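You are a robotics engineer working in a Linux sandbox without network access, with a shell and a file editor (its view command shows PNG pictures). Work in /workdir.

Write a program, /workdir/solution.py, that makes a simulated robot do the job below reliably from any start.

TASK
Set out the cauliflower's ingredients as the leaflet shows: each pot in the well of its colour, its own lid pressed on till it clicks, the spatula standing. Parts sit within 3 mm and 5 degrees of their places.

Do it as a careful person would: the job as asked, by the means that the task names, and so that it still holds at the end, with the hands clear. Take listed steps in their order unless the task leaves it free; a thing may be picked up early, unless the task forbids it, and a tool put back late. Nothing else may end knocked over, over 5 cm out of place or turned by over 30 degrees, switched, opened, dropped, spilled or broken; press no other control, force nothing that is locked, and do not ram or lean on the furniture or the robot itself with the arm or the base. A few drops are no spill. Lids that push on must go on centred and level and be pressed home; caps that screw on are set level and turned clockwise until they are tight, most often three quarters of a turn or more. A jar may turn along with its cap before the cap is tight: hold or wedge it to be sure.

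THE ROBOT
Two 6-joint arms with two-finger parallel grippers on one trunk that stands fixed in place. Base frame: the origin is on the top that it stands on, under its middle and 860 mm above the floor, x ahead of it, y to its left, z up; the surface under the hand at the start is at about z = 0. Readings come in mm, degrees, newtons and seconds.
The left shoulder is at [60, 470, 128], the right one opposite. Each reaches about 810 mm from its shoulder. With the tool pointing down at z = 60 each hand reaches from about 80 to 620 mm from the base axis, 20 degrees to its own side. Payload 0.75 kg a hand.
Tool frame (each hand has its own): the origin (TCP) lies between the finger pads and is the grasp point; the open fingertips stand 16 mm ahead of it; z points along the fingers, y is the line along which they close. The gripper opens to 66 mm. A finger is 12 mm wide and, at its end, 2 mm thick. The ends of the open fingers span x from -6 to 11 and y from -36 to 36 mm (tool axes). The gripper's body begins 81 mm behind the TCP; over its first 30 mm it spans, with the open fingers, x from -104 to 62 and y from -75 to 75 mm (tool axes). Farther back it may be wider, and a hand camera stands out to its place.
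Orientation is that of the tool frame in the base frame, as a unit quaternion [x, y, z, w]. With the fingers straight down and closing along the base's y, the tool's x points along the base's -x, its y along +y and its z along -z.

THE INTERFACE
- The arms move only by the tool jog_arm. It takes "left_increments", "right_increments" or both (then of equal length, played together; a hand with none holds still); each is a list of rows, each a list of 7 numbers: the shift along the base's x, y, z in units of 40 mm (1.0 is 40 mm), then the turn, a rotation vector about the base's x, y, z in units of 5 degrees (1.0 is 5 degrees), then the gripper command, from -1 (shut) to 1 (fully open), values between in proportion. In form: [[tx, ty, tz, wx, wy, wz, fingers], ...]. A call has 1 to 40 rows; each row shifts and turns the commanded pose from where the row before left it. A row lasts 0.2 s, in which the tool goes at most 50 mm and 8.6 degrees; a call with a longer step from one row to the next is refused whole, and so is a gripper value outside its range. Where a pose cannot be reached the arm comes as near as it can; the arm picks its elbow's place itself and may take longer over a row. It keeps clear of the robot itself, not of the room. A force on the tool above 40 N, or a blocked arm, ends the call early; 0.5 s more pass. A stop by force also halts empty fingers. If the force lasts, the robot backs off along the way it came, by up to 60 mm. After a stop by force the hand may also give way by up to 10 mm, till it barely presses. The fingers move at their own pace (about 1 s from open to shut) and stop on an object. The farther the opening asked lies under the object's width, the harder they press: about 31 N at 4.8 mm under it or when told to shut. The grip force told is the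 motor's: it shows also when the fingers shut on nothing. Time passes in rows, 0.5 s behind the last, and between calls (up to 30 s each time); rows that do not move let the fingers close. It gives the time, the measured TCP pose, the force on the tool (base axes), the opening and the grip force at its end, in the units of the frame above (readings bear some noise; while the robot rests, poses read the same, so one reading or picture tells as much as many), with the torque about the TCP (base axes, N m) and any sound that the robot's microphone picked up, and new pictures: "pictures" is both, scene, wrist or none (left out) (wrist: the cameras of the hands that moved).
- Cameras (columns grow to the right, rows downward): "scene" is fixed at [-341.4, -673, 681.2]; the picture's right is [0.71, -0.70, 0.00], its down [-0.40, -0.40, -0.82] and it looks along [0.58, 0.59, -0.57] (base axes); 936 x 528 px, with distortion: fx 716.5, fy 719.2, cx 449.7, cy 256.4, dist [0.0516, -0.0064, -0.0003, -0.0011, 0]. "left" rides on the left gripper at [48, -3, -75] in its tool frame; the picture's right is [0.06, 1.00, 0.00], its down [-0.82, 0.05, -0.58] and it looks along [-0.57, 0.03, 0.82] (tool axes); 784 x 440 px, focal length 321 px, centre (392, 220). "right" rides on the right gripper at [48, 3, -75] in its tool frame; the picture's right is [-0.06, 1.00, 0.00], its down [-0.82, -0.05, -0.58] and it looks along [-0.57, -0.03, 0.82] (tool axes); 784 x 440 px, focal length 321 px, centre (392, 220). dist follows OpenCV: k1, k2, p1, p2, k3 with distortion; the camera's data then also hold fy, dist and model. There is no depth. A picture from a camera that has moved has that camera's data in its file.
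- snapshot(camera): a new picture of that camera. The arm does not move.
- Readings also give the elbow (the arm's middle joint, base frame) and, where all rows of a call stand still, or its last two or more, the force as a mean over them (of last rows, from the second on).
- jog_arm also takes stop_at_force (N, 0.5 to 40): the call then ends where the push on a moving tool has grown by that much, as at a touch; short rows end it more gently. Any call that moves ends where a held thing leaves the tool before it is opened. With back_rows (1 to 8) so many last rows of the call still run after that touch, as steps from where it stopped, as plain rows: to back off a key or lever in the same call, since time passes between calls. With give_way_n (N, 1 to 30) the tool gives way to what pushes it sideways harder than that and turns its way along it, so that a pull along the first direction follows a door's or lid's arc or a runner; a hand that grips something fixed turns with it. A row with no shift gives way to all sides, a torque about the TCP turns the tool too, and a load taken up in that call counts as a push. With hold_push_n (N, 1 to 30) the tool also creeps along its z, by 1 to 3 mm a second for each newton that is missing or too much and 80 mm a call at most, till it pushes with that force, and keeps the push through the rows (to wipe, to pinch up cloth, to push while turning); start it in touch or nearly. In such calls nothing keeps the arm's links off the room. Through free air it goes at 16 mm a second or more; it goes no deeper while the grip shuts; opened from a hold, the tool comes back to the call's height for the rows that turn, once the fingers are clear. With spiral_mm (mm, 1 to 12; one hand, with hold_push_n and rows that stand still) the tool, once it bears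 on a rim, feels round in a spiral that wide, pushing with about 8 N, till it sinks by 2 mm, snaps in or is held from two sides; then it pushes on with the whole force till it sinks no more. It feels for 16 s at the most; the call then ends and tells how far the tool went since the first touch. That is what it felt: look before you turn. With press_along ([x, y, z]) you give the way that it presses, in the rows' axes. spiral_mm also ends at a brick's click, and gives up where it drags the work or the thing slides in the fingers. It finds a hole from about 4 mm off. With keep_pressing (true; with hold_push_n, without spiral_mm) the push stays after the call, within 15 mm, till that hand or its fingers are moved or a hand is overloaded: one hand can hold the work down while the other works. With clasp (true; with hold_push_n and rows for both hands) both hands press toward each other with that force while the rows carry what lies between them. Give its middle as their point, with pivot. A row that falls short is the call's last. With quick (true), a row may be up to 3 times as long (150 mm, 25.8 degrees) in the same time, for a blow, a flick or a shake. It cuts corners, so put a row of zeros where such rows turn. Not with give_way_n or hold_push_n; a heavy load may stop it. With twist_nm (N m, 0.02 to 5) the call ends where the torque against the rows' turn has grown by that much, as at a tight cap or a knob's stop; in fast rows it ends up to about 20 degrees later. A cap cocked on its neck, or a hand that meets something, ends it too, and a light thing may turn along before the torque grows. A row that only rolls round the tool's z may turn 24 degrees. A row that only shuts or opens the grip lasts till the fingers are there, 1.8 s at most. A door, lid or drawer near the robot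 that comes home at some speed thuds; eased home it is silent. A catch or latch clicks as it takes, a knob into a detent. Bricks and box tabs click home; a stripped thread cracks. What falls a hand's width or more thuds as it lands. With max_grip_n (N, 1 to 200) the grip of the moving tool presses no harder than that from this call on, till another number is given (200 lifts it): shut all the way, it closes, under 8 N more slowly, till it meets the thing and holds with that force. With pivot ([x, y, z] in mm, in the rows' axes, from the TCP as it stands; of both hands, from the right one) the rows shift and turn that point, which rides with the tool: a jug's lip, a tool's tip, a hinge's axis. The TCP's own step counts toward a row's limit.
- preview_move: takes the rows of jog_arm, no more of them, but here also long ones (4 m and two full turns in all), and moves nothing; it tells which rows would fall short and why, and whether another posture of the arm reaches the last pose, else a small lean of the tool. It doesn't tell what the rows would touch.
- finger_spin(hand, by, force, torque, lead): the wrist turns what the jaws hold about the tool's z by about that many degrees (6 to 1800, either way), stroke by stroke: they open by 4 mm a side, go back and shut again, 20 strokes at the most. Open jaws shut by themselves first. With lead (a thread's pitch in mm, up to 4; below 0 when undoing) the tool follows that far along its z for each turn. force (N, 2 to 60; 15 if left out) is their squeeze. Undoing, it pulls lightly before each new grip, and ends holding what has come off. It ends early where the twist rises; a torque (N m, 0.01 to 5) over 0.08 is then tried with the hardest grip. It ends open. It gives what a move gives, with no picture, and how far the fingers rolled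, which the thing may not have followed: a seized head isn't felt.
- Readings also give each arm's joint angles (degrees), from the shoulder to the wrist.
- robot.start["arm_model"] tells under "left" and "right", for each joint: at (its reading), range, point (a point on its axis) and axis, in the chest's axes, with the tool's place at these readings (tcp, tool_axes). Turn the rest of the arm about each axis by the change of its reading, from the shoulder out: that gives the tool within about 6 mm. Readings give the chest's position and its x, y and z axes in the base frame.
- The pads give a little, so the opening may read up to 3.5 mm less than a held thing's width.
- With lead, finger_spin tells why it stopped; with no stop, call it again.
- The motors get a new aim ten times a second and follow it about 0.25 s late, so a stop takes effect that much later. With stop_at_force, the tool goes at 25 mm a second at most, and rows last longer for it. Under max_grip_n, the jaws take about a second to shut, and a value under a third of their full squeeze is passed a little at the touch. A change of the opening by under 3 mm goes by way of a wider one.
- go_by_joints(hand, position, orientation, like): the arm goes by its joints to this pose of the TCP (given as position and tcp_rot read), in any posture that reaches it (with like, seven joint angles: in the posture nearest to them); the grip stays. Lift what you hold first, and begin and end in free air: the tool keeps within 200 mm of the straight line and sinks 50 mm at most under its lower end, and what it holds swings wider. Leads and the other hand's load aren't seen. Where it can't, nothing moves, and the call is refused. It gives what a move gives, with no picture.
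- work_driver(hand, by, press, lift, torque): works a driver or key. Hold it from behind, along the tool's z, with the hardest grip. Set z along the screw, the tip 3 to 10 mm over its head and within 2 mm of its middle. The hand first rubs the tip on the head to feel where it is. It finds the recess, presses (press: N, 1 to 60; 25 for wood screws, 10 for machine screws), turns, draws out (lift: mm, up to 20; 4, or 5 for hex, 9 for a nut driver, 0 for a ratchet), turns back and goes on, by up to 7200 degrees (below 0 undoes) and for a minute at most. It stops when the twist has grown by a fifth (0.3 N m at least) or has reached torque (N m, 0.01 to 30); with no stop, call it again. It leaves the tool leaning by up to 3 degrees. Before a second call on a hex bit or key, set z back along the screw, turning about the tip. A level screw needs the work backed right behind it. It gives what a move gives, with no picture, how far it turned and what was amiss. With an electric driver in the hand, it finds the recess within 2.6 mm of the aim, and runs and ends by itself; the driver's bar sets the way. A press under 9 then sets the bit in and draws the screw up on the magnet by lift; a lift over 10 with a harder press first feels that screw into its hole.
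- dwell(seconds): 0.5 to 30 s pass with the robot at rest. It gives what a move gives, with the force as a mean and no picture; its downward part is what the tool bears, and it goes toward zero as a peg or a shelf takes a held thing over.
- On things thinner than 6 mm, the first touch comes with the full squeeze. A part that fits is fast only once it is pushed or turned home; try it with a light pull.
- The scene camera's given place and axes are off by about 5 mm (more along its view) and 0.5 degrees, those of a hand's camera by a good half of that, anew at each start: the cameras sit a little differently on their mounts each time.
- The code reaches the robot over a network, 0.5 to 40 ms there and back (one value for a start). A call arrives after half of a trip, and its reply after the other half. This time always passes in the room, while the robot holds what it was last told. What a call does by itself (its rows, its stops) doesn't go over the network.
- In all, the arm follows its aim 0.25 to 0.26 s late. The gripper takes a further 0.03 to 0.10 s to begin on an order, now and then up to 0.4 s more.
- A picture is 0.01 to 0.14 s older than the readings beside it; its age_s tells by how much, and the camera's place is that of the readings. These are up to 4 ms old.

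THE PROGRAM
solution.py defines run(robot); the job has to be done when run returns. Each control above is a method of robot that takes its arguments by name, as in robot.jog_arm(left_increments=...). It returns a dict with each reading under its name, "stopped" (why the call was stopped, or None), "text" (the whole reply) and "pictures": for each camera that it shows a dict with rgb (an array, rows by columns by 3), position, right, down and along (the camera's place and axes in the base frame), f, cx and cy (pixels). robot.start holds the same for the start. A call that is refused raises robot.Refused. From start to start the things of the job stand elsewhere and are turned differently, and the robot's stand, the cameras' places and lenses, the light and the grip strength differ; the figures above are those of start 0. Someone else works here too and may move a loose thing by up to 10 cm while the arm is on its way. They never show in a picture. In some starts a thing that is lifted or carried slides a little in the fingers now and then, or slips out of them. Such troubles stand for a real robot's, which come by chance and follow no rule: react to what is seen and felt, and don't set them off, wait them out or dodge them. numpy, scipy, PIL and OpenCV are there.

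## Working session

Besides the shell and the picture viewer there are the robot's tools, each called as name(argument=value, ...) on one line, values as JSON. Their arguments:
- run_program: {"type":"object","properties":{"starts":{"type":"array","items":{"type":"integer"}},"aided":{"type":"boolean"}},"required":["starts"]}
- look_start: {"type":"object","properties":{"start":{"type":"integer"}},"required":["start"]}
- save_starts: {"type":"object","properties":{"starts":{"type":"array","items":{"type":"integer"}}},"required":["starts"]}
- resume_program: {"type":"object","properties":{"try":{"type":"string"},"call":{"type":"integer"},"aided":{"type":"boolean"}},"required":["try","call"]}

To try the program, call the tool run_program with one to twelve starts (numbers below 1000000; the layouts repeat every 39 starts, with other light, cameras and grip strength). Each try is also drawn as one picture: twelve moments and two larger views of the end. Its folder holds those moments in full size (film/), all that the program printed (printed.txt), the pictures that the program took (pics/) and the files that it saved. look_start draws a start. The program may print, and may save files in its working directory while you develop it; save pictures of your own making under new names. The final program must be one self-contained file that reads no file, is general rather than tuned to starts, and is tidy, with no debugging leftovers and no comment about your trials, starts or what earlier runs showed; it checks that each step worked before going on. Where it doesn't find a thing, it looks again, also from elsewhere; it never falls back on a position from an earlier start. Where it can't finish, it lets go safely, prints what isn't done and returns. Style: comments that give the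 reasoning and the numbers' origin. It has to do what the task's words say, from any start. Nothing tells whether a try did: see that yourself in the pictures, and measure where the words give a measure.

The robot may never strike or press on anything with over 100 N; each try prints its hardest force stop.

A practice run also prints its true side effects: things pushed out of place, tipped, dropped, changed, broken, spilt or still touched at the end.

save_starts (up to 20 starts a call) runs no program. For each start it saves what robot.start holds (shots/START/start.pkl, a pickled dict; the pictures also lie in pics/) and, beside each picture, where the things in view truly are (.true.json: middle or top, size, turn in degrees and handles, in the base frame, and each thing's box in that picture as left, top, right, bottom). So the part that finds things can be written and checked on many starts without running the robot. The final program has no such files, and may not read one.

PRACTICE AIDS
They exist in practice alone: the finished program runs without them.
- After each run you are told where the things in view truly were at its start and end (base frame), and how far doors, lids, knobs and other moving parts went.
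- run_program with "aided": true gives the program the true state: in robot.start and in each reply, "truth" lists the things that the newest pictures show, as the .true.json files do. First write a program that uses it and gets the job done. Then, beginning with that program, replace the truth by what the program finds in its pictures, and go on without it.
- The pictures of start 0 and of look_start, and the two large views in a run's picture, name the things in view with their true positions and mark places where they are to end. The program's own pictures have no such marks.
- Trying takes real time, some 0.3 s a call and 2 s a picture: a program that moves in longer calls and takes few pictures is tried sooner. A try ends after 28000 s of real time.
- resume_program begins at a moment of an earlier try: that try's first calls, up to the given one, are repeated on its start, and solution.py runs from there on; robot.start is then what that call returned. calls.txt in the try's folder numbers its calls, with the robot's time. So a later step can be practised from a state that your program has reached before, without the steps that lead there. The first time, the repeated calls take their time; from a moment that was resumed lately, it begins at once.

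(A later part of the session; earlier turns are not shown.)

```bash
cd /workdir && cat src/20_vision.py
```

```text
# ---------------------------------------------------------------------------------- pictures

# Hue (degrees), its half range, and the least saturation, after white balance. Yellow and orange
# need a high saturation because the board and the walnut have the same hues.
PAINT = {"purple": (272, 26, 0.26), "teal": (182, 24, 0.30), "yellow": (54, 14, 0.48),
         "orange": (27, 12, 0.60), "green": (115, 35, 0.26), "red": (0, 14, 0.48),
         "blue": (222, 18, 0.36), "pink": (333, 20, 0.17)}
# The rings' colours under neutral light, against which a camera's cast is measured.
NEUTRAL = {"purple": (123, 83, 166), "teal": (49, 139, 146), "green": (84, 153, 80),
           "blue": (58, 95, 182), "red": (184, 66, 62)}

# A finger in the tool frame, y counted outward from half the opening; triangulated from pictures
# of the open and the shut gripper. First its three clean silhouette edges, each with the side on
# which the background lies, then the corners of its blade and of its root.
FINGER_EDGES = [((9.1, 1.5, 15.5), (18.1, 22, -30), (1, 1, 1)),
                ((9.1, 0, 15.5), (-0.7, 0, 15.5), (0, -1, 0)),
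                ((-0.7, 0, 15.5), (-17.6, 4.7, -30), (-1, -1, 0))]
FINGER_HULLS = [np.array(corners, float) for corners in (
    [(9.1, 0, 15.5), (9.1, 1.5, 15.5), (-0.7, 0, 15.5), (-0.7, 1.5, 15.5),
     (20.5, 4, -42), (20.5, 27.5, -42), (-28, 7, -58), (-28, 30, -58)],
    [(21, 4, -38), (21, 33, -38), (27, 4, -47), (27, 33, -47), (28, 4, -60), (28, 33, -60)])]


def paint_share(rgb, colour):
    """How surely (0 to 1) each pixel shows the given paint, a white label or a black finger."""
    hue, sat, value = cv2.split(cv2.cvtColor(rgb, cv2.COLOR_RGB2HSV))
    if colour == "white":
        return ramp(sat, 0.32, 0.2) * ramp(value, 70, 110)
    if colour == "black":
        return ramp(value, 110, 70)
    middle, half, least = PAINT[colour]
    off = np.abs((hue - middle + 180) % 360 - 180)
    return (ramp(off, half + 4, half - 4) * ramp(sat, least - 0.07, least + 0.07)
            * ramp(sat * value, 14, 28))


class View:
    """A hand camera's picture with the camera's pose (axes: right, down, along)."""

    def __init__(self, picture, pose, balance):
        self.rgb = cv2.GaussianBlur(np.asarray(picture["rgb"], np.uint8), (0, 0), 0.6)
        self.focal, self.centre = picture["f"], np.array([picture["cx"], picture["cy"]])
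        self.pose, self.balance = pose, balance
        self.whole = np.zeros(self.rgb.shape[:2], np.uint8)
        self.whole[4:-4, 4:-4] = 1
        self.clear = self.whole.copy()      # the fingers get blanked in this one

    def project(self, points):
        local = (points - self.pose.p) @ self.pose.R
        return local[..., :2] / np.maximum(local[..., 2:], 1.0) * self.focal + self.centre

    def scale(self, point):
        """Pixels per mm at a point."""
        return self.focal / max((point - self.pose.p) @ self.pose.axis, 1.0)

    def on_level(self, pixel, z):
        ray = self.pose.R @ np.r_[(pixel - self.centre) / self.focal, 1]
        return self.pose.p + ray * (z - self.pose.p[2]) / min(ray[2], -0.05)

    def colours(self, pixels=None):
        rgb = self.rgb
        if pixels is not None:
            rgb = cv2.remap(rgb, pixels.astype(np.float32), None, cv2.INTER_LINEAR)
        return rgb * self.balance.astype(np.float32)

    def shows(self, pixels, mask=None):
        mask = self.clear if mask is None else mask
        column, row = np.clip(np.round(pixels), 0, np.array(mask.shape[::-1]) - 1).astype(int).T
        return mask[row, column] > 0

    def cover(self, mask, points, margin):
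        """Blanks the convex body with these corners in the mask."""
        if np.min((points - self.pose.p) @ self.pose.axis) > 2:
            hull = cv2.convexHull(np.round(self.project(points)).astype(np.int32))
            cv2.fillConvexPoly(mask, hull, 0)
            cv2.polylines(mask, [hull], True, 0, 2 * margin + 1)

    def blobs(self, colour, mask):
        """Middle (pixels) and convex outline of each patch of a paint."""
        patch = ((paint_share(self.colours(), colour) > 0.5) & (mask > 0)).astype(np.uint8)
        patch = cv2.morphologyEx(patch, cv2.MORPH_CLOSE, np.ones((3, 3), np.uint8))
        for contour in cv2.findContours(patch, cv2.RETR_EXTERNAL, cv2.CHAIN_APPROX_SIMPLE)[0]:
            hull = cv2.convexHull(contour)
            m = cv2.moments(hull)
            if m["m00"] > 60:
                yield np.array([m["m10"], m["m01"]]) / m["m00"], hull

    def edges(self, points, tangents, outward, colour, reach, mask=None, crease=0.0, glossy=0.0):
        """Seeks the paint's border across each model edge point, within reach pixels.

        A crease may have the same paint on both sides. A glossy wall mirrors its surroundings, so
        there any sharp border counts for a little. Gives for the points in view: the point, the
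        offset's gradient by the point's position, the offset in pixels and the edge's quality.
        """
        pixels = self.project(points)
        seen = self.shows(pixels, mask)
        points, pixels, tangents, outward = (a[seen] for a in (points, pixels, tangents, outward))
        crease, glossy = ((a + np.zeros(len(seen)))[seen, None] for a in (crease, glossy))
        if not len(points):
            return points, points, np.zeros(0), np.zeros(0)
        normal = unit(self.project(points + 0.1 * tangents) - pixels)[:, ::-1] * [1, -1]
        side = np.sum(normal * (self.project(points + 0.1 * outward) - pixels), 1, keepdims=True)
        normal *= np.where(side < 0, -1, 1)
        steps = np.arange(-reach - 2.5, reach + 2.6, 0.5)
        rgb = self.colours(pixels[:, None] + normal[:, None] * steps[:, None])
        share = paint_share(rgb, colour)
        inside = np.maximum(share[:, :-8], share[:, 2:-6])
        outside = np.minimum(share[:, 8:], share[:, 6:-2])
        jump = np.linalg.norm(rgb[:, 6:-2] - rgb[:, 2:-6], axis=2)
        border = np.maximum(np.clip(inside - (0.8 - 0.45 * crease) * outside, 0, 1),
                            glossy * np.minimum(0.35, 14 / np.maximum(jump, 1)) * (1 - outside + inside))
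        steps, each = steps[4:-4], np.arange(len(points))
        score = border * jump + 0.02 * glossy * jump
        best = 1 + np.argmax((score / (1 + (steps / (reach + 1)) ** 2))[:, 1:-1], 1)
        before, at, after = (jump[each, best + k] for k in (-1, 0, 1))
        peak = np.clip((after - before) / (2 * np.maximum(2 * at - before - after, 1e-3)), -1, 1)
        quality = np.maximum(ramp(border[each, best], 0.15, 0.6), 0.45 * glossy[:, 0]) * ramp(at, 8, 24)
        depth = np.maximum((points - self.pose.p) @ self.pose.axis, 1.0)
        slant = np.sum(normal * (pixels - self.centre), 1) / self.focal
        gradient = np.c_[normal, -slant] @ self.pose.R.T * (self.focal / depth)[:, None]
        return points, gradient, steps[best] + 0.5 * peak, quality


def robust_step(edges, pivot, spread, pull, reach):
    """One outlier-proof least-squares step of a rigid model towards its measured edges.

    spread is the expected error of each of the six coordinates and pull the step back to the
    expected pose. Gives the step and the information that the edges alone hold.
    """
    points, gradient, offset, quality = (np.concatenate(a) for a in zip(*edges))
    J = np.hstack([gradient, cross(points - pivot, gradient)])
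    prior, step = 1 / np.asarray(spread) ** 2, np.zeros(6)
    tolerance = max(0.6, reach / 4)
    for widen in (2, 1, 1):
        weight = quality / (1 + ((offset - J @ step) / (tolerance * widen)) ** 2) / tolerance ** 2
        information = (J.T * weight) @ J
        step = np.linalg.solve(information + np.diag(prior), J.T @ (weight * offset) + prior * pull)
    return step, information


def agreement(edges, tolerance=1.3):
    """For each edge point, how well (0 to 1) the picture bears it out."""
    return np.concatenate([quality * ramp(np.abs(offset), 1.6 * tolerance, 0.6 * tolerance)
                           for _, _, offset, quality in edges])


def fit_rings(view, block, spread, hidden=(), reaches=(8, 4, 2, 2)):
    """Fits the block's rings; hidden lists the corners of bodies that stand in the way.

    Gives the camera's pose, the information on it, how many rings fit well, and how many should.
    """
    mask = view.clear.copy()
    for corners in hidden:
        view.cover(mask, corners, 4)
    expected, radial = view.pose, spokes(EZ, 48)

    def measure(reach):
        return [view.edges(block.ring(c), cross(EZ, radial), radial, c, reach, mask) for c in WELLS]

    for reach in reaches:
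        # Moving the camera is the same as moving the block the opposite way about the camera.
        step, information = robust_step(measure(reach), view.pose.p, spread,
                                        -view.pose.step_to(expected), reach)
        view.pose = view.pose.nudged(-step)
    edges = measure(2)
    count = sum(min(1.0, agreement([e]).sum() / 30) for e in edges)
    fitted, view.pose = view.pose, expected
    return fitted, information, count, sum(min(1.0, len(e[0]) / 36) for e in edges)


def find_block(view):
    """The camera's pose in the block's frame, from a view whose own pose is only roughly level.

    Any two patches of different paints propose a place for the block; the proposal that meets
    most other patches is then made exact on the rings. None if no block is in the picture.
    """
    patches = []
    for colour in COLOURS:
        for middle, hull in view.blobs(colour, view.clear):
            point = view.on_level(middle, BLOCK[2])
            radius = np.sqrt(cv2.contourArea(hull) / np.pi) / view.scale(point)
            if 0.55 < radius / (WELLS[colour][2] + RING[1]) < 1.4:
                patches.append((complex(*WELLS[colour][:2]), complex(*point[:2]), middle))
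    wells, places = (np.array([p[k] for p in patches]) for k in (0, 1))
    best = (4, None)
    for i in range(len(patches)):
        for j in np.flatnonzero(wells[:i] != wells[i]):
            turn = (places[i] - places[j]) / (wells[i] - wells[j])
            miss = np.abs(places[i] + turn * (wells - wells[i]) - places)
            merit = np.sum(ramp(miss, 20, 8))
            if 0.8 < abs(turn) < 1.25 and merit > best[0]:
                best = (merit, np.flatnonzero(miss < 14))
    if best[1] is None:
        return None
    points = np.array([[wells[i].real, wells[i].imag, BLOCK[2]] for i in best[1]])
    matrix = np.array([[view.focal, 0, view.centre[0]], [0, view.focal, view.centre[1]], [0, 0, 1]])
    solved, turn, shift = cv2.solvePnP(points, np.array([patches[i][2] for i in best[1]]), matrix,
                                       None, flags=cv2.SOLVEPNP_SQPNP)
    if not solved:
        return None
    rough, view.pose = view.pose, Pose(shift.ravel(), rotation(turn.ravel())).inverse()
    pose, _, count, _ = fit_rings(view, Block(), [30] * 3 + [0.1] * 3, reaches=(10, 8, 6, 4, 2, 2))
    view.pose = rough
    return pose if count > 3.8 and pose.p[2] > BLOCK[2] else None


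def colour_cast(view, block):
    """Channel gains that bring the rings in a well-placed view to their neutral colours."""
    ratios = []
    for colour, neutral in NEUTRAL.items():
        pixels = view.project(block.ring(colour, np.mean(RING), 36))
        pixels = pixels[view.shows(pixels)]
        if len(pixels) > 12:
            seen = np.median(view.colours(pixels[None])[0], 0) / view.balance
            ratios.append(np.log(np.array(neutral) / np.maximum(seen, 1)))
    # Glare greys every ring; over rings of opposite hues that cancels, and the cast remains.
    if len(ratios) < 4:
        return None
    cast = np.mean(ratios, 0)
    return cast - cast.mean()


def fit_fingers(view, width):
    """Where the open fingers are in a view whose pose is given in the tool frame.

    Gives the camera's true place in the tool frame, or None if the edges do not fit.
    """
    share = np.linspace(0.1, 0.9, 14)[:, None]
    lines = [(((np.array(a) + share * np.subtract(b, a)) + [0, width / 2, 0]) * [1, side, 1],
              np.tile(unit(np.subtract(b, a)) * [1, side, 1], (len(share), 1)),
              np.tile(np.multiply(out, [1, side, 1]), (len(share), 1)))
             for a, b, out in FINGER_EDGES for side in (-1, 1)]
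    given = view.pose
    for reach in (36, 24, 12, 6, 3, 3):
        edges = [view.edges(*line, "black", reach) for line in lines]
        step, _ = robust_step(edges, view.pose.p, [6] * 3 + [1e-5] * 3,
                              -view.pose.step_to(given), reach)
        view.pose = view.pose + -step[:3]
    return view.pose.p if agreement(edges, 2.0).mean() > 0.5 else None
```

```bash
cd /workdir && cat src/30_arm.py
```

```text
# -------------------------------------------------------------------------------------- arms

DOWN = np.diag([-1.0, 1.0, -1.0])   # fingers down, camera on the robot's side
FULL_OPENING = 66.0
JOINTS = [0, 1, 3, 4, 5, 6]         # of the seven that are read, the third is fixed
# Half the dead band that friction gives each joint, from the readings' lag behind the commands.
FRICTION = np.array([0.28, 0.62, 0.48, 0.08, 0.10, 0.15]) * DEG
# The joints' stiffness (N mm per radian), from the torques read while pressing on the block.
STIFFNESS = np.array([3300, 3300, 3100, 1800, 1800, 1800]) / DEG
# Expected size of each calibration figure: six joint zeros, sag of shoulder and elbow, shift of
# the arm's base, shift and turn of the tool. The task's description gives their order.
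CALIBRATION_SPREAD = np.r_[np.array([1, 1, 1, 2.5, 2.5, 2.5, 0.4, 0.4]) * DEG,
                           [1.0] * 3, [0.8] * 3, [0.4 * DEG] * 3]
# What that model leaves unexplained in a camera's pose.
MODEL_SCATTER = np.r_[[0.35] * 3, [0.07 * DEG] * 3]


def about_z(a):
    c, s = np.cos(a), np.sin(a)
    return np.array([[c, -s, 0], [s, c, 0], [0, 0, 1]])


def about_y(a):
    c, s = np.cos(a), np.sin(a)
    return np.array([[c, 0, s], [0, 1, 0], [-s, 0, c]])


class Linkage:
    """An arm's nominal kinematics in the base frame: waist, shoulder, elbow and a ball wrist."""

    def __init__(self, start, side):
        model = start["arm_model"][side]
        at, point, axis = (np.array(model[key], float)[JOINTS] for key in ("at", "point", "axis"))
        self.limits = np.array(model["range"])[JOINTS] * DEG
        self.shoulder = point[1] + start["chest position"]
        upper, self.fore = point[2] - point[1], length(point[4] - point[2])
        self.upper, self.hand = length(upper), length(model["tcp"] - point[4])
        self.crank = np.arctan2(cross(EZ, upper) @ axis[1], upper[2]) - at[1] * DEG
        self.sense = np.sign([axis[0, 2], 1, 1, axis[3] @ (point[4] - point[2]), 1,
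                              axis[5] @ (model["tcp"] - point[4])])

    def forward(self, q):
        """The tool's pose, and a point and the direction of each joint's axis."""
        a = q * self.sense
        waist = about_z(a[0])
        elbow = self.shoulder + waist @ about_y(a[1] + self.crank)[:, 2] * self.upper
        fore = waist @ about_y(a[1] + a[2]) @ about_z(a[3])
        wrist = elbow + fore[:, 2] * self.fore
        R = fore @ about_y(a[4]) @ about_z(a[5])
        axes = np.array([EZ, waist[:, 1], waist[:, 1], fore[:, 2], fore[:, 1], R[:, 2]])
        return (Pose(wrist + R[:, 2] * self.hand, R),
                np.array([self.shoulder, self.shoulder, elbow, wrist, wrist, wrist]),
                axes * self.sense[:, None])

    def inverse(self, pose):
        """Joint angles with the elbow up, and by how much the wrist stays within reach."""
        w = pose.p - pose.axis * self.hand - self.shoulder
        spare = self.upper + self.fore - length(w)
        d = np.clip(length(w), 50, self.upper + self.fore - 0.01)
        waist, lean = np.arctan2(w[1], w[0]), np.arctan2(np.hypot(w[0], w[1]), w[2])
        gap = self.upper ** 2 - self.fore ** 2
        shoulder = lean - np.arccos((d * d + gap) / (2 * d * self.upper)) - self.crank
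        fore = lean + np.arccos((d * d - gap) / (2 * d * self.fore))
        M = (about_z(waist) @ about_y(fore)).T @ pose.R
        return self.sense * [waist, shoulder, fore - shoulder, np.arctan2(M[1, 2], M[0, 2]),
                             np.arccos(np.clip(M[2, 2], -1, 1)), np.arctan2(M[2, 1], -M[2, 0])], spare


class Calibration:
    """Where the robot stands in the station, and how each arm differs from its readings."""

    def __init__(self):
        self.base = Pose()
        self.arms, self.sightings = [], []

    def solve(self, rounds=1):
        """Least squares over all camera poses that the rings have given so far."""
        n = len(CALIBRATION_SPREAD)
        for _ in range(rounds):
            H = np.diag(np.r_[1e-6, 1e-6, 1e-2, np.tile(CALIBRATION_SPREAD ** -2, len(self.arms))])
            g = -H @ np.concatenate([np.zeros(3)] + [arm.figures for arm in self.arms])
            for arm, q, mount, seen, weight in self.sightings:
                camera, own = arm.camera_jacobian(q, mount)
                J, first = np.zeros((6, len(g))), 3 + n * self.arms.index(arm)
                J[0, 0] = J[1, 1] = 1
                J[:, 2] = np.r_[cross(EZ, camera.p - self.base.p), EZ]
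                J[:, first:first + n] = own
                miss = camera.step_to(seen)
                if rounds == 1:     # once roughly solved, a sighting far off is an outlier
                    weight = weight / (1 + miss @ weight @ miss / 30)
                H += J.T @ weight @ J
                g += J.T @ weight @ miss
            step = np.linalg.solve(H, g)
            self.base = self.base.nudged(np.r_[step[:2], 0, 0, 0, step[2]])
            for k, arm in enumerate(self.arms):
                arm.figures = arm.figures + step[3 + n * k:3 + n * (k + 1)]

    def add(self, arm, mount, seen, information, rounds=1):
        # Edge points are not independent of each other, hence the factor on their scatter.
        scatter = 4 * np.linalg.inv(information + 1e-6 * np.eye(6)) + np.diag(MODEL_SCATTER ** 2)
        self.sightings.append((arm, arm.q, mount, seen, np.linalg.inv(scatter)))
        self.solve(rounds)


class Arm:
    """One arm with its camera. It takes and gives true tool poses in the station frame."""

    def __init__(self, robot, side, calibration):
        self.robot, self.side, self.calibration = robot, side, calibration
        calibration.arms.append(self)
        self.linkage = Linkage(robot.start, side)
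        self.figures = np.zeros(len(CALIBRATION_SPREAD))
        self.camera_shift, self.balance = np.zeros(3), np.ones(3)
        self.mounts, self.sounds, self.band = [], [], FRICTION
        self.local = np.zeros(6)            # what the last picture added to the calibrated pose
        self.opening = FULL_OPENING         # as commanded
        self.read(robot.start)
        self.reset_aim()

    def read(self, reply):
        self.reply, self.picture = reply, reply["pictures"].get(self.side)
        # The joints are read to a tenth of a degree and the position to 0.2 mm; together they
        # give the joints best. The orientation's reading sticks in small moves and is left out.
        q = np.array(reply[self.side + "_joint angles"])[JOINTS] * DEG
        tool, points, axes = self.linkage.forward(q)
        J = cross(axes, tool.p - points)
        self.q = q + J @ np.linalg.solve(J.T @ J + (0.2 / (0.04 * DEG)) ** 2 * np.eye(3),
                                         reply[self.side + "_position"] - tool.p)
        self.reading = self.linkage.forward(self.q)[0]
        self.width = reply[self.side + "_width"]

    def reset_aim(self):
        """Takes the command to lie on the reading, as it does at the start and after a stop."""
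        self.aim, self.driven = self.reading, self.q
        self.bias, self.drag = np.zeros((2, 6))

    # ---- kinematics

    def levers(self, q):
        """The weight's levers on shoulder and elbow, each as a share of the link's length."""
        fore = np.sin(q[1] + q[2])
        return np.array([0, np.sin(q[1] + self.linkage.crank) + 0.6 * fore, fore, 0, 0, 0])

    def joint_errors(self, q):
        return self.figures[:6] + self.levers(q) * np.r_[0, self.figures[6:8], 0, 0, 0]

    def ends(self):
        """The calibrated frames before the first joint and behind the last."""
        return (self.calibration.base @ Pose(self.figures[8:11]),
                Pose(self.figures[11:14], rotation(self.figures[14:17])))

    def pose_at(self, q):
        root, tool = self.ends()
        return root @ self.linkage.forward(q + self.joint_errors(q))[0] @ tool

    def joints_for(self, pose):
        root, tool = self.ends()
        q, spare = self.linkage.inverse(root.inverse() @ pose @ tool.inverse())
        return q - self.joint_errors(q), spare

    def camera_jacobian(self, q, mount):
        """The camera's pose, and its derivative by the calibration figures."""
        root, tool = self.ends()
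        flange, points, axes = self.linkage.forward(q + self.joint_errors(q))
        flange, points, axes = root @ flange, root @ points, axes @ root.R.T
        camera = flange @ tool @ mount
        joints = np.hstack([cross(axes, camera.p - points), axes])
        zero = np.zeros((3, 3))
        return camera, np.vstack([
            joints, (joints * self.levers(q)[:, None])[1:3], np.hstack([root.R.T, zero]),
            np.hstack([flange.R.T, zero]),
            np.hstack([cross(flange.R.T, camera.p - flange.p), flange.R.T])]).T

    @property
    def pose(self):
        return self.pose_at(self.q).nudged(self.local)

    @property
    def shoulder(self):
        return self.calibration.base @ self.linkage.shoulder

    def bearing(self, point):
        """Direction in which the arm stretches towards a point."""
        return np.arctan2(*(point - self.shoulder)[1::-1])

    def forearm(self, pose):
        """Points along the forearm when the tool is at a pose."""
        _, points, _ = self.linkage.forward(self.joints_for(pose)[0])
        return self.calibration.base @ np.linspace(points[2], points[3], 7)

    def ease(self, pose):
        """How far (radians) the pose stays from joint limits and singularities; below 0: out."""
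        q, spare = self.joints_for(pose)
        limits = self.linkage.limits
        return min(np.min(q - limits[:, 0]) - 4 * DEG, np.min(limits[:, 1] - q) - 4 * DEG,
                   q[4] - 18 * DEG, 125 * DEG - abs(q[3]), 110 * DEG - abs(q[0]),
                   (spare - 8) * DEG)

    # ---- moving

    def send(self, aims, picture=False):
        """Plays commanded base-frame poses, one a row. A stop on the way is a Trouble."""
        rows, last = [], self.aim
        fingers = 2 * min(self.opening, FULL_OPENING) / FULL_OPENING - 1
        for aim in aims:
            step = last.step_to(aim)
            # A row takes 50 mm and 8.6 degrees at most, in units of 40 mm and 5 degrees.
            count = int(max(length(step[:3]) / 48, length(step[3:]) / (8.3 * DEG))) + 1
            rows += [(np.r_[step[:3] / 40, step[3:] / (5 * DEG)] / count).tolist() + [fingers]] * count
            last = aim
        for first in range(0, len(rows), 40):
            options = {"pictures": "wrist"} if picture and first + 40 >= len(rows) else {}
            self.read(self.robot.jog_arm(**{self.side + "_increments": rows[first:first + 40]},
                                         **options))
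            self.sounds += [line for line in self.reply["text"].lower().splitlines()
                            if line.startswith("heard")]
            if self.reply["stopped"]:
                self.reset_aim()
                raise Trouble(f"the {self.side} arm was stopped: {self.reply['stopped']}")
        self.aim = last

    def heard(self, *words):
        return any(word in line for word in words for line in self.sounds)

    def follow(self, path, rest=1, free=True, picture=False, push=0.0):
        """Takes the tool through true poses, one a row, and lets it rest for some rows.

        Each joint is commanded ahead by its friction, in the direction in which it last moved.
        After a move through free air, what still misses is learnt for the next one. A downward
        push (N, one for all rows or one each) is the joints' give under that force, commanded
        ahead: just aiming deeper would also shove sideways and tilt the hand.
        """
        aims, before = [], self.q
        for pose, force in zip(path, push + np.zeros(len(path))):
            q = self.joints_for(pose.nudged(-self.local))[0]
            tool, points, axes = self.linkage.forward(q)
            q = q - force * cross(axes, tool.p - points)[:, 2] / STIFFNESS
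            moves = abs(q - self.driven) > 0.04 * DEG
            self.drag = np.where(moves, np.sign(q - self.driven), self.drag)
            self.driven = np.where(moves, q, self.driven)
            aims.append(self.linkage.forward(q + self.band * self.drag + self.bias)[0])
        self.send(aims + aims[-1:] * rest, picture)
        keep_move(self, q, before, free, rest, len(path))  #dbg
        if free:
            miss = np.clip(q - self.q, -2.5 * DEG, 2.5 * DEG)
            # A short move changes no load, so it can only have misjudged this side of the band.
            if np.max(abs(q - before)) < 5 * DEG:
                band = np.clip(self.band + miss * self.drag / 2, 0.5 * FRICTION, 1.5 * FRICTION)
                miss, self.band = miss - (band - self.band) * self.drag, band
            self.bias, self.driven = self.bias + miss, self.q

    def relax(self, picture=False):
        """Takes the command back to where the tool is, so that it pushes on nothing."""
        self.drag, self.driven = np.zeros(6), self.q
        self.send([self.linkage.forward(self.q + self.bias)[0]] * 2, picture)

    def set_fingers(self, opening):
        self.opening = opening
        self.send([self.aim] * 3)

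    def line(self, start, end, stride):
        step = start.step_to(end)
        count = int(max(length(step[:3]) / stride, length(step[3:]) / (stride * 0.25 * DEG))) + 1
        return [start.nudged(step * k / count) for k in range(1, count + 1)]

    def arc(self, start, end, stride):
        """A path that swings about the shoulder and turns the hand the way its wrist allows."""
        def polar(pose):
            bearing = self.bearing(pose.p - pose.axis * self.linkage.hand)
            heading = np.arctan2(-pose.R[0, 1], pose.R[1, 1])
            heading = bearing + wrap(heading - bearing)
            return (np.array([self.bearing(pose.p), length((pose.p - self.shoulder)[:2]),
                              pose.p[2], heading]), about_z(-heading) @ pose.R)

        (a, lean), (b, last_lean) = polar(start), polar(end)
        turn = rotvec(last_lean @ lean.T)
        span = max(length([(b[0] - a[0]) * max(a[1], b[1]), b[1] - a[1], b[2] - a[2]]),
                   np.hypot(b[3] - a[3], length(turn)) / (0.17 * DEG))
        count = int(span / stride) + 1
        path = []
        for share in np.arange(1, count + 1) / count:
            bearing, radius, z, heading = a + share * (b - a)
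            p = self.shoulder + radius * np.array([np.cos(bearing), np.sin(bearing), 0])
            path.append(Pose([p[0], p[1], z], about_z(heading) @ rotation(share * turn) @ lean))
        return path

    # ---- looking

    def mount(self, picture):
        """The camera's pose in the tool frame, as the mean over all pictures so far."""
        axes = np.column_stack([picture[key] for key in ("right", "down", "along")])
        self.mounts.append(self.reading.inverse() @ Pose(picture["position"], axes))
        u, _, v = np.linalg.svd(np.mean([m.R for m in self.mounts], 0))
        return Pose(np.mean([m.p for m in self.mounts], 0) + self.camera_shift, u @ v)

    def view(self):
        """The picture of the last call, or a new one, placed by the calibration alone."""
        if self.picture is None:
            self.picture = self.robot.snapshot(camera=self.side)["pictures"][self.side]
        picture = self.picture
        mount, hand = self.mount(picture), self.pose_at(self.q)
        view = View(picture, hand @ mount, self.balance)
        view.mount = mount
        for side in (-1, 1):
            for hull in FINGER_HULLS:
                view.cover(view.clear, hand @ ((hull + [0, self.width / 2, 0]) * [1, side, 1]), 4)
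        return view
```

```bash
cd /workdir && cat src/40_parts.py
```

```text
# ------------------------------------------------------------------------------------- parts


def upright(top, axis=EZ):
    """The pose of a round part whose top lies at a point."""
    return Pose(top, turn_onto(EZ, axis) if axis[2] > -0.999 else DOWN)


class Part:
    """Something to be put in place. Its frame lies in the middle of its top, z out of the top."""

    def __init__(self, block, kind, colour, radius, height):
        self.block, self.kind, self.colour, self.name = block, kind, colour, f"{colour} {kind}"
        self.radius, self.height = radius, height
        self.pose, self.last_seen = None, None
        self.placed = False
        self.handled = False    # it has been in a hand, so it may be anywhere, in any posture
        self.sightings = []     # views that show it where it now is

    def middle(self, pose=None):
        return (pose or self.pose) @ (-self.height / 2 * EZ)

    def lose(self):
        self.last_seen = self.pose or self.last_seen
        self.pose, self.placed, self.sightings = None, False, []

    def gaps(self, pose):
        """How far each point of the shape is above the surface beneath it."""
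        corners = pose @ self.shape
        return corners[:, 2] - self.block.ground(corners)

    def resting(self, middle, axis):
        """The pose with this axis that stands on whatever surface is under its lowest point."""
        pose = self.posed(middle + axis * self.height / 2, axis)
        heights = (pose @ self.shape)[:, 2]
        return pose + -EZ * self.gaps(pose)[heights < heights.min() + 1].min()

    def fit(self, views, pose, shift, turn, reach_mm, held=False):
        """Fits the pose to the views, expecting it to be off by about shift and turn."""
        expected, spread = pose, np.r_[np.ones(3) * shift, np.ones(3) * turn]
        for share in (1, 0.6, 0.3) + (0.2,) * held + (0, 0):
            reaches = [int(max(2, min(share * reach_mm * v.scale(pose.p), 30))) for v in views]
            edges = [self.edges(v, pose, reach, held) for v, reach in zip(views, reaches)]
            pose = pose.nudged(robust_step(edges, pose.p, spread, pose.step_to(expected),
                                           max(reaches))[0])
        return pose

    def merit(self, views, pose, held=False):
        """The share of the part's looks that the views bear out; little if little is in view."""
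        found, faces = [], []
        for view in views:
            tolerance = max(1.0, 0.45 * view.scale(pose.p))
            found.append(agreement([self.edges(view, pose, int(2 + tolerance), held)], tolerance))
            faces.append(self.face_agreement(view, pose))
        found, faces = np.concatenate(found), [f for f in faces if f is not None]
        return found.sum() / max(len(found) + 4, 55) * (0.4 + 0.6 * np.mean(faces or [0.8]))

    def oddness(self, pose):
        """How unlikely (0 to about 0.3) it is that the part has come to rest in this pose."""
        gaps, corners = self.gaps(pose), pose @ self.shape
        if self.handled and np.all(self.block.ground(corners) == BLOCK[2]):
            return 0.3 * (gaps.min() < WELL_FLOOR - BLOCK[2] - 4)   # wells and pots hold it anyhow
        tilt = np.arccos(min(abs(pose.axis[2]), 1))
        # To lean, it needs an edge under it or beside it.
        wider = corners + 6 * unit((corners - corners.mean(0)) * [1, 1, 0])
        unpropped = 8 * DEG < tilt < 82 * DEG and np.ptp(self.block.ground(wider)) == 0
        return (0.2 * ramp(abs(gaps.min()), 3, 9) + 0.15 * unpropped
                + (0.03 if self.handled else 0.15) * (pose.axis[2] < -0.5))

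    def in_sight(self, view, pose=None):
        """The share of the part that lies in the view's clear area."""
        return view.shows(view.project((pose or self.pose) @ self.shape)).mean()

    def miss(self, pose):
        """How far a pose is from the part's place: at its middle, and in angle."""
        return length(self.middle(pose) - self.middle(self.home)), angle(pose.axis, EZ)


class Round(Part):
    """A pot or a lid."""

    def __init__(self, block, kind, colour):
        is_lid = kind == "lid"
        super().__init__(block, kind, colour, WELLS[colour][2] + LID_OVERHANG * is_lid,
                         LID_HEIGHT if is_lid else POT_HEIGHT)
        self.side = LID_DISC if is_lid else POT_HEIGHT      # height of the full-width cylinder
        self.wall = (0.5, LID_DISC) if is_lid else (0, POT_HEIGHT - 1)      # between its chamfers
        self.entry = LID_HEIGHT - LID_DISC if is_lid else BLOCK[2] - WELL_FLOOR
        self.patch = (self.radius, self.height / 2)     # size and depth of its painted part
        rim = spokes(EZ, 20)
        self.shape = np.vstack([rim * self.radius, rim * self.radius - self.side * EZ]
                               + [rim * (self.radius - 3.5) - self.height * EZ] * is_lid)

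    posed = staticmethod(upright)

    @property
    def home(self):
        return upright(self.block.well(self.colour, WELL_FLOOR + POT_HEIGHT + LID_DISC * (self.kind == "lid")))

    def matched(self, pose, like):
        """The pose, turned about its own axis as nearly as the part allows to be like another."""
        return Pose(pose.p, turn_onto(like.axis, pose.axis) @ like.R)

    def turns(self, pose, count):
        """Rotations that are as good as the pose's; those with a level y come first."""
        level = cross(EZ, pose.axis)
        first = unit(level) if length(level) > 0.05 else EY
        first = unit(first - (first @ pose.axis) * pose.axis)
        frame = np.column_stack([cross(first, pose.axis), first, pose.axis])
        return [frame @ about_z(k * 2 * np.pi / count) for k in range(count)]

    def edges(self, view, pose, reach, held=False):
        """Measures the outline, the rim, and the label's or the filling's border.

        A held part lies before the fingers, and often over a well or a pot of its own paint: its
        wall is then sought only once its top has settled where it must be.
        """
        axis, r, eye = pose.axis, self.radius, view.pose.p - pose.p
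        out = spokes(axis, 64 if held else 40)
        along, facing = cross(axis, out), out @ eye > r
        top_seen, foot_seen = axis @ eye > 0, axis @ eye < -self.side
        with_wall = not (held and top_seen and reach > 3)
        sets = []       # points, tangents, outward, crease, glossy

        def circle(radius, depth, keep, outward, crease, glossy):
            sets.append([np.broadcast_to(a, shape)[keep] for a, shape in zip(
                (radius * out - depth * axis, along, outward, crease, glossy),
                [out.shape] * 3 + [len(out)] * 2)])

        circle(r, self.wall[0], (facing | top_seen) & (with_wall | ~facing),
               out if top_seen else axis, facing & top_seen, facing & (not top_seen))
        if with_wall:
            circle(r, self.wall[1], facing | foot_seen, out if foot_seen else -axis,
                   facing & foot_seen, facing & (not foot_seen))
        if top_seen and self.kind == "lid":
            circle(r * LID_LABEL, 0, facing | True, -out, 0, 0)
        elif top_seen:      # beyond the far inner edge lies the inner wall, with no clear border
            circle(r - POT_WALL, 0, out @ eye > r - POT_WALL, -out, 0, 0)
        level = eye - (eye @ axis) * axis
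        if length(level) > 1.3 * r and with_wall:
            depths = np.arange(3, self.side - 1, 4)[:, None] * axis
            for sign in (-1, 1):
                flank = rotation(sign * np.arccos(r / length(level)) * axis) @ unit(level)
                sets.append((r * flank - depths, np.tile(axis, (len(depths), 1)),
                             np.tile(flank, (len(depths), 1)), np.zeros(len(depths)), np.ones(len(depths))))
        points, tangents, outward, crease, glossy = (np.concatenate(a) for a in zip(*sets))
        return view.edges(pose.p + points, tangents, outward, self.colour, reach,
                          view.whole if held else view.clear, crease, glossy)

    def face_agreement(self, view, pose):
        """How well the end that faces the camera looks as it should; None if it is edge-on."""
        eye = unit(view.pose.p - pose.p)
        steep = eye @ pose.axis
        if abs(steep) < 0.35 or (self.kind == "pot" and 0 < steep < 0.7):
            return None
        centre = pose.p if steep > 0 else pose.p - self.height * pose.axis
        if self.kind == "pot" and steep > 0:    # the filling shows behind the near rim
            centre = centre + 0.3 * self.radius * (eye - steep * pose.axis)
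        pixels = view.project(centre + spokes(pose.axis, 12) * self.radius
                              * (0.6 if self.kind == "lid" else 0.3))
        pixels = pixels[view.shows(pixels)]
        if len(pixels) < 6:
            return None
        rgb = view.colours(pixels[None])
        painted = paint_share(rgb, self.colour).mean()
        if steep < 0:
            return painted
        if self.kind == "lid":
            return min(1.0, 1.2 * paint_share(rgb, "white").mean())
        return 0.8 if self.colour == "yellow" else 1 - painted      # butter is yellow itself

    def settled(self, views, pose):
        """The pose made exact if the part evidently stands or lies flat on a surface."""
        axis = pose.axis
        if abs(axis[2]) > np.cos(8 * DEG):
            axis, turn = EZ * np.sign(axis[2]), 1e-4
        elif abs(axis[2]) < np.sin(8 * DEG):
            axis, turn = unit(axis * [1, 1, 0]), np.array([1e-4, 1e-4, 0.1])
        else:
            return pose
        flat = self.resting(self.middle(pose), axis)
        if abs(self.middle(flat)[2] - self.middle(pose)[2]) > 6:
            return pose
        flat = self.fit(views, flat, np.array([4, 4, 0.3]), turn, 3)
        return flat if self.merit(views, flat) > self.merit(views, pose) - 0.06 else pose

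    def guesses(self, view, pixel):
        """Poses from which to start fitting: upright, leaning, lying and upside down."""
        ring = spokes(EZ, 8)
        lying = list(ring) if self.kind == "pot" or self.handled else []
        for axis in [EZ] + [unit(0.7 * way + EZ) for way in ring[::2]] + lying + [-EZ] * self.handled:
            middle = view.on_level(pixel, 20)
            for _ in range(2):
                middle = view.on_level(pixel, self.middle(self.resting(middle, axis))[2])
            yield self.resting(middle, axis)
        if self.handled and length(view.project(self.middle(self.home)) - pixel) < 30 * view.scale(self.home.p):
            yield self.home
            yield self.home + self.entry * EZ


class Spatula(Part):
    """A rounded blade on a round handle. Its x runs across the blade, its y through it."""

    def __init__(self, block):
        super().__init__(block, "spatula", "pink", BLADE[0] / 2, SPATULA_LENGTH)
        self.entry, self.patch = BLOCK[2] - WELL_FLOOR, (14, BLADE[2] / 2)
        signs = np.array([(x, y, z) for x in (-1, 1) for y in (-1, 1) for z in (-1, 1)])
        self.core = signs * (BLADE / 2 - BLADE_ROUNDING) - BLADE[2] / 2 * EZ
        self.shape = np.vstack([signs * BLADE / 2 - BLADE[2] / 2 * EZ] + [
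            HANDLE_RADIUS * spokes(EZ, 8) - depth * EZ for depth in np.linspace(BLADE[2], self.height, 4)])

    @property
    def home(self):
        """As in the leaflet, the blade stands along the rows."""
        return Pose(self.block.well("pink", WELL_FLOOR + self.height), self.block.pose.R @ about_z(np.pi / 2))

    def posed(self, top, axis):
        across = unit(cross(EZ, axis)) if axis[2] < 0.99 else EY
        return Pose(top, np.column_stack([across, cross(axis, across), axis]))

    def matched(self, pose, like):
        return Pose(pose.p, max(self.turns(pose), key=lambda R: np.trace(R.T @ like.R)))

    def turns(self, pose, count=2):
        return [pose.R, pose.R @ about_z(np.pi)]

    def miss(self, pose):
        return super().miss(pose)[0], length(pose.step_to(self.matched(self.home, pose))[3:])

    def gaps(self, pose):
        foot = pose @ (-self.height * EZ)
        in_hole = length((foot - self.block.well("pink"))[:2]) < 8
        return super().gaps(pose) + in_hole * self.entry

    def oddness(self, pose):
        return 0.2 * ramp(abs(self.gaps(pose).min()), 4, 12)

    def edges(self, view, pose, reach, held=False):
        """Measures the blade's outline and, once that has settled, the handle's."""
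        corners, sets = pose @ self.core, []
        outline = corners[cv2.convexHull(view.project(corners).astype(np.float32), returnPoints=False).ravel()]
        for a, b in zip(outline, np.roll(outline, -1, 0)):
            count = max(1, int(length(b - a) / 2))
            out = unit(cross(b - a, a - view.pose.p))
            out = out * np.sign(out @ (a - corners.mean(0)))
            sets += [(a + (k + 0.5) / count * (b - a) + BLADE_ROUNDING * out, unit(b - a), out, 0)
                     for k in range(count)]
        if reach <= 8:
            eye = view.pose.p - pose.p
            flank = unit(cross(pose.axis, eye))
            sets += [(pose.p - depth * pose.axis + HANDLE_RADIUS * side, pose.axis, side, 1)
                     for depth in np.arange(BLADE[2] + 14, self.height - self.entry, 5) for side in (flank, -flank)]
        points, tangents, outward, wooden = map(np.array, zip(*sets))
        # The fingers lie on the blade itself, so they hide it even when it is held.
        return view.edges(points, tangents, outward, self.colour, reach, view.clear, 0, wooden)

    def face_agreement(self, view, pose):
        pixels = view.project(pose @ np.array([(x, 0, -z) for x in (-8, 0, 8) for z in (8, 20, 32)]))
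        pixels = pixels[view.shows(pixels)]
        return paint_share(view.colours(pixels[None]), self.colour).mean() if len(pixels) else None

    def settled(self, views, pose):
        return self.fit(views, pose, 2, 0.05, 2)

    def guesses(self, view, pixel):
        """Standing in the holder or in the block, turned any way, or lying."""
        for floor in (BOARD[2], WELL_FLOOR):
            top = view.on_level(pixel, floor + self.height - BLADE[2] / 2) + BLADE[2] / 2 * EZ
            for turn in np.arange(4) * np.pi / 4:
                yield Pose(top, about_z(turn))
        for axis in list(spokes(EZ, 12)) * self.handled:
            blade = view.on_level(pixel, self.block.ground(view.on_level(pixel, 20)) + HANDLE_RADIUS)
            yield self.posed(blade + BLADE[2] / 2 * axis, axis)


def on_table(point):
    """Whether a point lies where parts can be: short of leaflet and wall, hob and bowl."""
    far = 215 if abs(point[1]) < 200 else 330
    return -330 < point[0] < far and -560 < point[1] < 520


def identify(candidates, views, view, pixel):
    """Which of the parts, in which pose, best explains a patch of paint: merit, part, pose."""
    tries = []
    for part in candidates:
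        for pose in part.guesses(view, pixel):
            pose = part.fit([view], pose, np.array([10, 10, 6]), 0.3, 8)
            tries.append((part.merit([view], pose) - 0.5 * part.oddness(pose), part, pose))
    tries.sort(key=lambda t: -t[0])
    judged = []
    for first, part, pose in tries[:5]:
        if first > 0.6 * tries[0][0]:
            seen = [v for v in views if v is view or part.in_sight(v, pose) > 0.7]
            pose = part.settled(seen, part.fit(seen, pose, 6, 0.2, 6))
            judged.append((part.merit(seen, pose) - part.oddness(pose), part, pose))
    return max(judged, key=lambda t: t[0], default=(0, None, None))


def detect(parts, colour, views):
    """Seeks the loose parts of a colour in the views. Gives {part: (merit, pose)}."""
    own = [p for p in parts if p.colour == colour]
    loose = [p for p in own if not p.placed]
    size, patches = loose[0].patch[0], []
    for view in views:
        mask = view.clear.copy()
        # A well and a pot in it have the same paint; only what was handled can have got there.
        if not any(p.handled for p in loose):
            view.cover(mask, loose[0].block.ring(colour), 2)
            for part in own:
                if part.placed:
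                    view.cover(mask, part.pose @ part.shape, 3)
        for pixel, hull in view.blobs(colour, mask):
            points = [view.on_level(pixel, z) for z in ((10, 125) if colour == "pink" else (25, 25))]
            share = np.sqrt(cv2.contourArea(hull) / np.pi) / size / [view.scale(p) for p in points]
            if any(map(on_table, points)) and share[0] > 0.55 and share[1] < 2.2:
                rim = hull[:, 0] + 4 * unit(hull[:, 0] - pixel)
                patches.append((view.shows(rim, mask).mean() ** 4 * min(share[1], 1) ** 2
                                * np.sqrt(view.scale(points[0])), view, pixel))
    found = {}
    for _, view, pixel in sorted(patches, key=lambda p: -p[0])[:10]:
        if any(merit > 0.6 and length(view.project(pose @ (-part.patch[1] * EZ)) - pixel)
               < part.radius * view.scale(pose.p) for part, (merit, pose) in found.items()):
            continue
        merit, part, pose = identify(loose, views, view, pixel)
        if merit > max(0.4, found.get(part, (0,))[0]):
            found[part] = (merit, pose)
    if len(found) == 2:
        worse, better = sorted(found, key=lambda p: found[p][0])
        if length(worse.middle(found[worse][1]) - better.middle(found[better][1])) < worse.radius:
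            del found[worse]
    return found
```

```bash
cd /workdir && cat src/50_plan.py src/90_run.py
```

```text
# ---------------------------------------------------------------------------------- planning

# What stands about the board, measured in the station frame and kept out of with a margin.
# Boxes: middle, half sizes. Upright cylinders: x, y, radius, top.
FIXED_BOXES = np.array([[0, 0, 0, *BOARD], [0, 0, 0, *BLOCK],
                        [115, 635, 0, 150, 140, 76],        # hob
                        [115, 490, 184, 55, 40, 20],        # the pan's handle
                        [-45, -530, 0, 75, 22, 16]], float)     # teaspoon
FIXED_POSTS = np.array([[115, 635, 130, 208], [105, -535, 86, 82],      # pan, bowl
                        [85, -370, 14, 34]], float)                     # the spatula's holder
LEAFLET = (192.0, 220.0, 270.0, 27 * DEG)   # foot, half width, top, lean


def box_points(x, y, z, step):
    """Points on the edges and faces of a box given by its three ranges."""
    axes = [np.linspace(low, high, int(np.ceil((high - low) / step)) + 1) for low, high in (x, y, z)]
    grid = np.stack(np.meshgrid(*axes), -1).reshape(-1, 3)
    return grid[np.any((grid == grid.min(0)) | (grid == grid.max(0)), 1)]


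def with_margin(points, margin):
    return np.c_[points, np.zeros(len(points)) + margin]


# The hand in the tool frame as points with the room each wants: rail, camera, bracket, wrist.
HAND_BODY = with_margin(np.vstack([
    box_points((-32, 32), (-75, 75), (-111, -75), 22), box_points((38, 56), (-16, 16), (-90, -68), 18),
    box_points((40, 63), (-16, 16), (-111, -82), 30), box_points((-104, -40), (-24, 24), (-160, -104), 30),
    box_points((-34, 34), (-34, 34), (-230, -135), 48)]), 5)
FINGER_POINTS = np.vstack([
    with_margin((1 - s) * FINGER_HULLS[0][:4] + s * FINGER_HULLS[0][[4, 5, 6, 7]], 1.5 + 3 * s)
    for s in np.linspace(0, 1, 8)] + [with_margin(FINGER_HULLS[1], 4)])


def hand_points(opening):
    finger = FINGER_POINTS + [0, opening / 2, 0, 0]
    return np.vstack([finger, finger * [1, -1, 1, 1], HAND_BODY])


def outside(*gaps):
    """Distance from a body, given the distances beyond each pair of its faces."""
    gaps = np.array(gaps)
    return np.linalg.norm(np.maximum(gaps, 0), axis=0) + np.minimum(gaps.max(0), 0)


class Room:
    """Everything that a hand has to keep clear of, as things stand now."""

    def __init__(self, calibration, parts, without=()):
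        stand = [[*calibration.base.p[:2], 52, 90], [*calibration.base.p[:2], 34, 400]]
        for arm in calibration.arms:    # each arm's foot plate and waist
            stand += [[*arm.shoulder[:2], 108, 24], [*arm.shoulder[:2], 68, 160]]
        self.posts = np.vstack([FIXED_POSTS, stand])
        known = [p for p in parts if p.pose is not None and p not in without]
        self.middles = np.array([p.middle() for p in known]).reshape(-1, 3)
        self.axes = np.array([p.pose.axis for p in known]).reshape(-1, 3)
        self.sizes = np.array([(p.radius + 1, p.height / 2) for p in known]).reshape(-1, 2)

    def distance(self, points):
        x, y, z = points.T[:, :, None]
        b, c = FIXED_BOXES.T, self.posts.T
        foot, half, top, lean = LEAFLET
        gaps = [z, outside(abs(x - b[0]) - b[3], abs(y - b[1]) - b[4], abs(z - b[2]) - b[5]),
                outside(np.hypot(x - c[0], y - c[1]) - c[2], z - c[3]),
                outside((foot - x) * np.cos(lean) + z * np.sin(lean), abs(y) - half, z - top)]
        offset = points[:, None] - self.middles
        along = np.sum(offset * self.axes, 2)
        across = np.sqrt(np.maximum(np.sum(offset ** 2, 2) - along ** 2, 0))
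        gaps.append(outside(across - self.sizes[:, 0], abs(along) - self.sizes[:, 1]))
        return np.hstack(gaps).min(1)

    def clearance(self, pose, points):
        """The least spare room of tool-frame points with margins."""
        return float(np.min(self.distance(pose @ points[:, :3]) - points[:, 3]))

    def route(self, arm, end, points, stride):
        """A path from the arm's pose to the end: up, round the shoulder and down, as low as safe."""
        start = arm.pose
        lows = [(pose @ points[:, :3])[:, 2].min() for pose in (start, end)]
        need = min(6, self.clearance(start, points) - 1, self.clearance(end, points) - 1)
        ease = min(0, arm.ease(start), arm.ease(end)) - 2 * DEG
        best = (-np.inf, None)
        # The lowest level passes over a loose pot on the board even if it has been moved.
        for level in (64, 92, 120, 155, 200, 250):
            for pull in (0, 40, 90):
                a, b = (pose + EZ * max(0, level - low)
                        + pull * unit((arm.shoulder - pose.p) * [1, 1, 0])
                        for pose, low in zip((start, end), lows))
                over = arm.arc(a, b, stride)
                path = arm.line(start, a, stride * 0.7) + over + arm.line(b, end, stride * 0.7)
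                if min(arm.ease(pose) for pose in path) < ease:
                    continue
                spare = min(min(self.clearance(pose, points) for pose in path) - need,
                            min(self.clearance(pose, points) for pose in over) - 6)
                if spare >= 0:
                    return path
                best = max(best, (spare, path), key=lambda t: t[0])
        if best[0] < -8:
            raise Trouble("no clear way for the arm")
        return best[1]


class Grip:
    """A way to hold a part: the fingers close across it, the tool pitched against its axis.

    A positive pitch leans the tool to its camera's side, as an arm that reaches out does.
    """

    def __init__(self, arm, part, pitch):
        self.arm, self.part, self.pitch = arm, part, pitch
        # Where the pads' middle meets the part's axis. A lid is held with the fingertips just
        # short of its disc's underside, a pot so that they stay above the block at the end.
        pad, depth = ((3.5, 0, 11), 4.5) if part.kind == "lid" else ((3, 0, 8), 10)
        if abs(pitch) > 30 * DEG and part.kind == "pot":
            pad, depth = (3, 0, 9), 14
        R = about_y(np.pi + pitch)
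        self.held = Pose(pad + depth * R[:, 2], R)      # the part in the tool frame
        self.opening = min(FULL_OPENING, 2 * part.radius + 16)

    def hands(self, pose, count=16):
        """Tool poses for the part's pose, all round its axis; level closing lines come first."""
        level = cross(EZ, pose.axis)
        first = unit(level) if length(level) > 0.05 else EY
        first = unit(first - (first @ pose.axis) * pose.axis)
        frame = np.column_stack([cross(first, pose.axis), first, pose.axis])
        back = self.held.inverse()
        return [Pose(pose.p, frame @ about_z(k * 2 * np.pi / count)) @ back for k in range(count)]

    def strain(self, hand):
        """How awkward a tool pose is for the arm; inf if it or the lift from it is out of reach."""
        ease = min(self.arm.ease(hand), self.arm.ease(hand + 25 * EZ))
        if ease < 0 or hand.axis[2] > -0.45:
            return np.inf
        heading = np.arctan2(-hand.R[0, 1], hand.R[1, 1])
        return (0.25 * wrap(heading - self.arm.bearing(hand.p)) ** 2 + 8 * hand.R[2, 1] ** 2
                + 1.5 * (1 + hand.axis[2]) + 0.8 * ramp(ease, 14 * DEG, 0) ** 2)

    def best_hand(self, room, pose, count=16):
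        """The least awkward clear tool pose that holds the part at this pose: cost, tool pose."""
        points, best = hand_points(self.opening), (np.inf, None)
        for strain, hand in sorted(((self.strain(h), h) for h in self.hands(pose, count)),
                                   key=lambda t: t[0]):
            if strain >= best[0]:
                break
            spare = room.clearance(hand, points)
            if spare >= 0:
                away = room.clearance(hand + -20 * hand.axis, points)
                if away >= 0:
                    cost = strain + 0.6 * ramp(spare, 3, 0) + 0.5 * ramp(away, 14, 0)
                    best = min(best, (cost, hand), key=lambda t: t[0])
        return best


class Planner:
    """Chooses the next carry of a part: to its place, or to a spot from which it can get there."""

    # Pitches at which a part is fitted into its place, and at which it is only put down.
    FITTING = np.array([0, 8, 16, 24, -8]) * DEG
    STANDING = np.array([0, 8, 16, 24, -8, -16, -24, 34, -34, 44, -44, 52, -52]) * DEG
    TURNING = np.array([90, -90, 75, -75, 105, -105, 120, -120, 135, -135, 62, -62]) * DEG

    def __init__(self, arms, room, part):
        self.arms, self.room, self.part = arms, room, part
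        self.fits = {}

    def picks(self, pose, pitches):
        """All grips that can take the part from this pose, best first: cost, grip, tool pose."""
        found = []
        for arm in self.arms:
            if length(pose.p - arm.shoulder) < 760:
                for pitch in pitches:
                    grip = Grip(arm, self.part, pitch)
                    cost, hand = grip.best_hand(self.room, pose)
                    if hand is not None:
                        found.append((cost, grip, hand))
        return sorted(found, key=lambda t: t[0])

    def direct(self, pose):
        """The best single carry from this pose to the part's place, or None."""
        plans = []
        for cost, grip, hand in self.picks(pose, self.FITTING):
            key = (grip.arm, grip.pitch)
            if key not in self.fits:
                self.fits[key] = grip.best_hand(self.room, self.part.home, 24)
            if self.fits[key][1] is not None:
                plans.append((cost + self.fits[key][0] + 1.5 * abs(grip.pitch),
                              (grip, hand, self.fits[key][1], None)))
        return min(plans, key=lambda t: t[0])[1] if plans else None

    def spots(self, radius, towards):
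        """Free flat spots, roomy ones near a point first."""
        grid = np.array([(x, y, ground((x, y))) for x in range(-220, 111, 15)
                         for y in range(-330, 331, 15)], float)
        wells = np.array(list(WELLS.values()), float)
        free = np.min(np.linalg.norm(grid[:, None, :2] - wells[:, :2], axis=2) - wells[:, 2], 1) - 2
        for half_x, half_y, _ in (BOARD, BLOCK):
            free = np.minimum(free, abs(outside(abs(grid[:, 0]) - half_x, abs(grid[:, 1]) - half_y)))
        around = np.min([self.room.distance(grid + (radius + reach) * way + 15 * EZ) - 15
                         for way in spokes(EZ, 8) for reach in (0, 16)], 0)
        cost = np.linalg.norm(grid - towards, axis=1) / 200 + ramp(free - radius, 14, 3) - around / 8
        good = np.flatnonzero((free > radius + 3) & (around > -9))
        chosen = []
        for spot in grid[good[np.argsort(cost[good])]]:
            if all(length(spot - other) > 25 for other in chosen):
                chosen.append(spot)
        return chosen

    def relay(self, picks, poses, leads_on):
        """The first of the poses at which a pick can put the part down to good purpose."""
        for pose in poses:
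            plans = []
            for cost, grip, hand in picks[:8]:
                more, down = grip.best_hand(self.room, pose)
                if down is not None:
                    plans.append((cost + more, (grip, hand, down, pose)))
            if plans and leads_on(pose):
                return min(plans, key=lambda t: t[0])[1]
        return None

    def plan(self):
        """Gives the grip, the tool's poses at both ends, and the spot (None: the part's place)."""
        part = self.part
        plan = self.direct(part.pose)
        picks = [] if plan else self.picks(part.pose, self.STANDING)
        if picks:
            foot = part.radius - 3 * (part.kind == "lid")
            near = (part.pose.p + part.home.p) / 2
            plan = self.relay(picks, [part.resting(s, EZ) for s in self.spots(foot, near)], self.direct)
        if not plan and part.kind == "pot":
            # Too far from upright for one swing of the hand: lay it where the hand has room.
            plan = self.relay(
                self.picks(part.pose, self.TURNING),
                (part.resting(s, way) for s in self.spots(28, part.pose.p)[:30] for way in spokes(EZ, 8)),
                lambda pose: any(cost < 1.6 for cost, _, _ in self.picks(pose, self.STANDING[-4:])))
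        if not plan:
            raise Trouble(f"no way to take the {part.name} from where it is")
        return plan




def run(robot):
    job = Job(robot)
    job.survey()
    for swing in (0, 1.5, -1.0):
        job.look_at(np.array([85, -370, 100.]), swing)
    arm = job.arms[1]
    for pose in (hand_pose([-10, -370, 150], 0, 1.0), hand_pose([85, -450, 160], 1.57, 0.9)):
        if arm.ease(pose) > 0:
            job.travel(arm, pose)
            job.look(arm)
    rng = np.random.default_rng(int(abs(robot.start["left_position"][0]) * 10))
    cols = ("teal", "yellow", "red", "blue", "orange")
    for k, part in enumerate([job.pots[c] for c in cols] + [job.lids[c] for c in cols]):
        a = rng.uniform(0, 6.28)
        for _ in range(3):
            if not part.placed and (part.kind == "pot" or job.pots[part.colour].placed):
                try:
                    job.carry(part, (0, 0, 1, 2, 3)[k % 5] * np.array([np.cos(a), np.sin(a), 0]))
                except Trouble as e:
                    note("TROUBLE", e)
                    job.let_go(job.working, 66)
```

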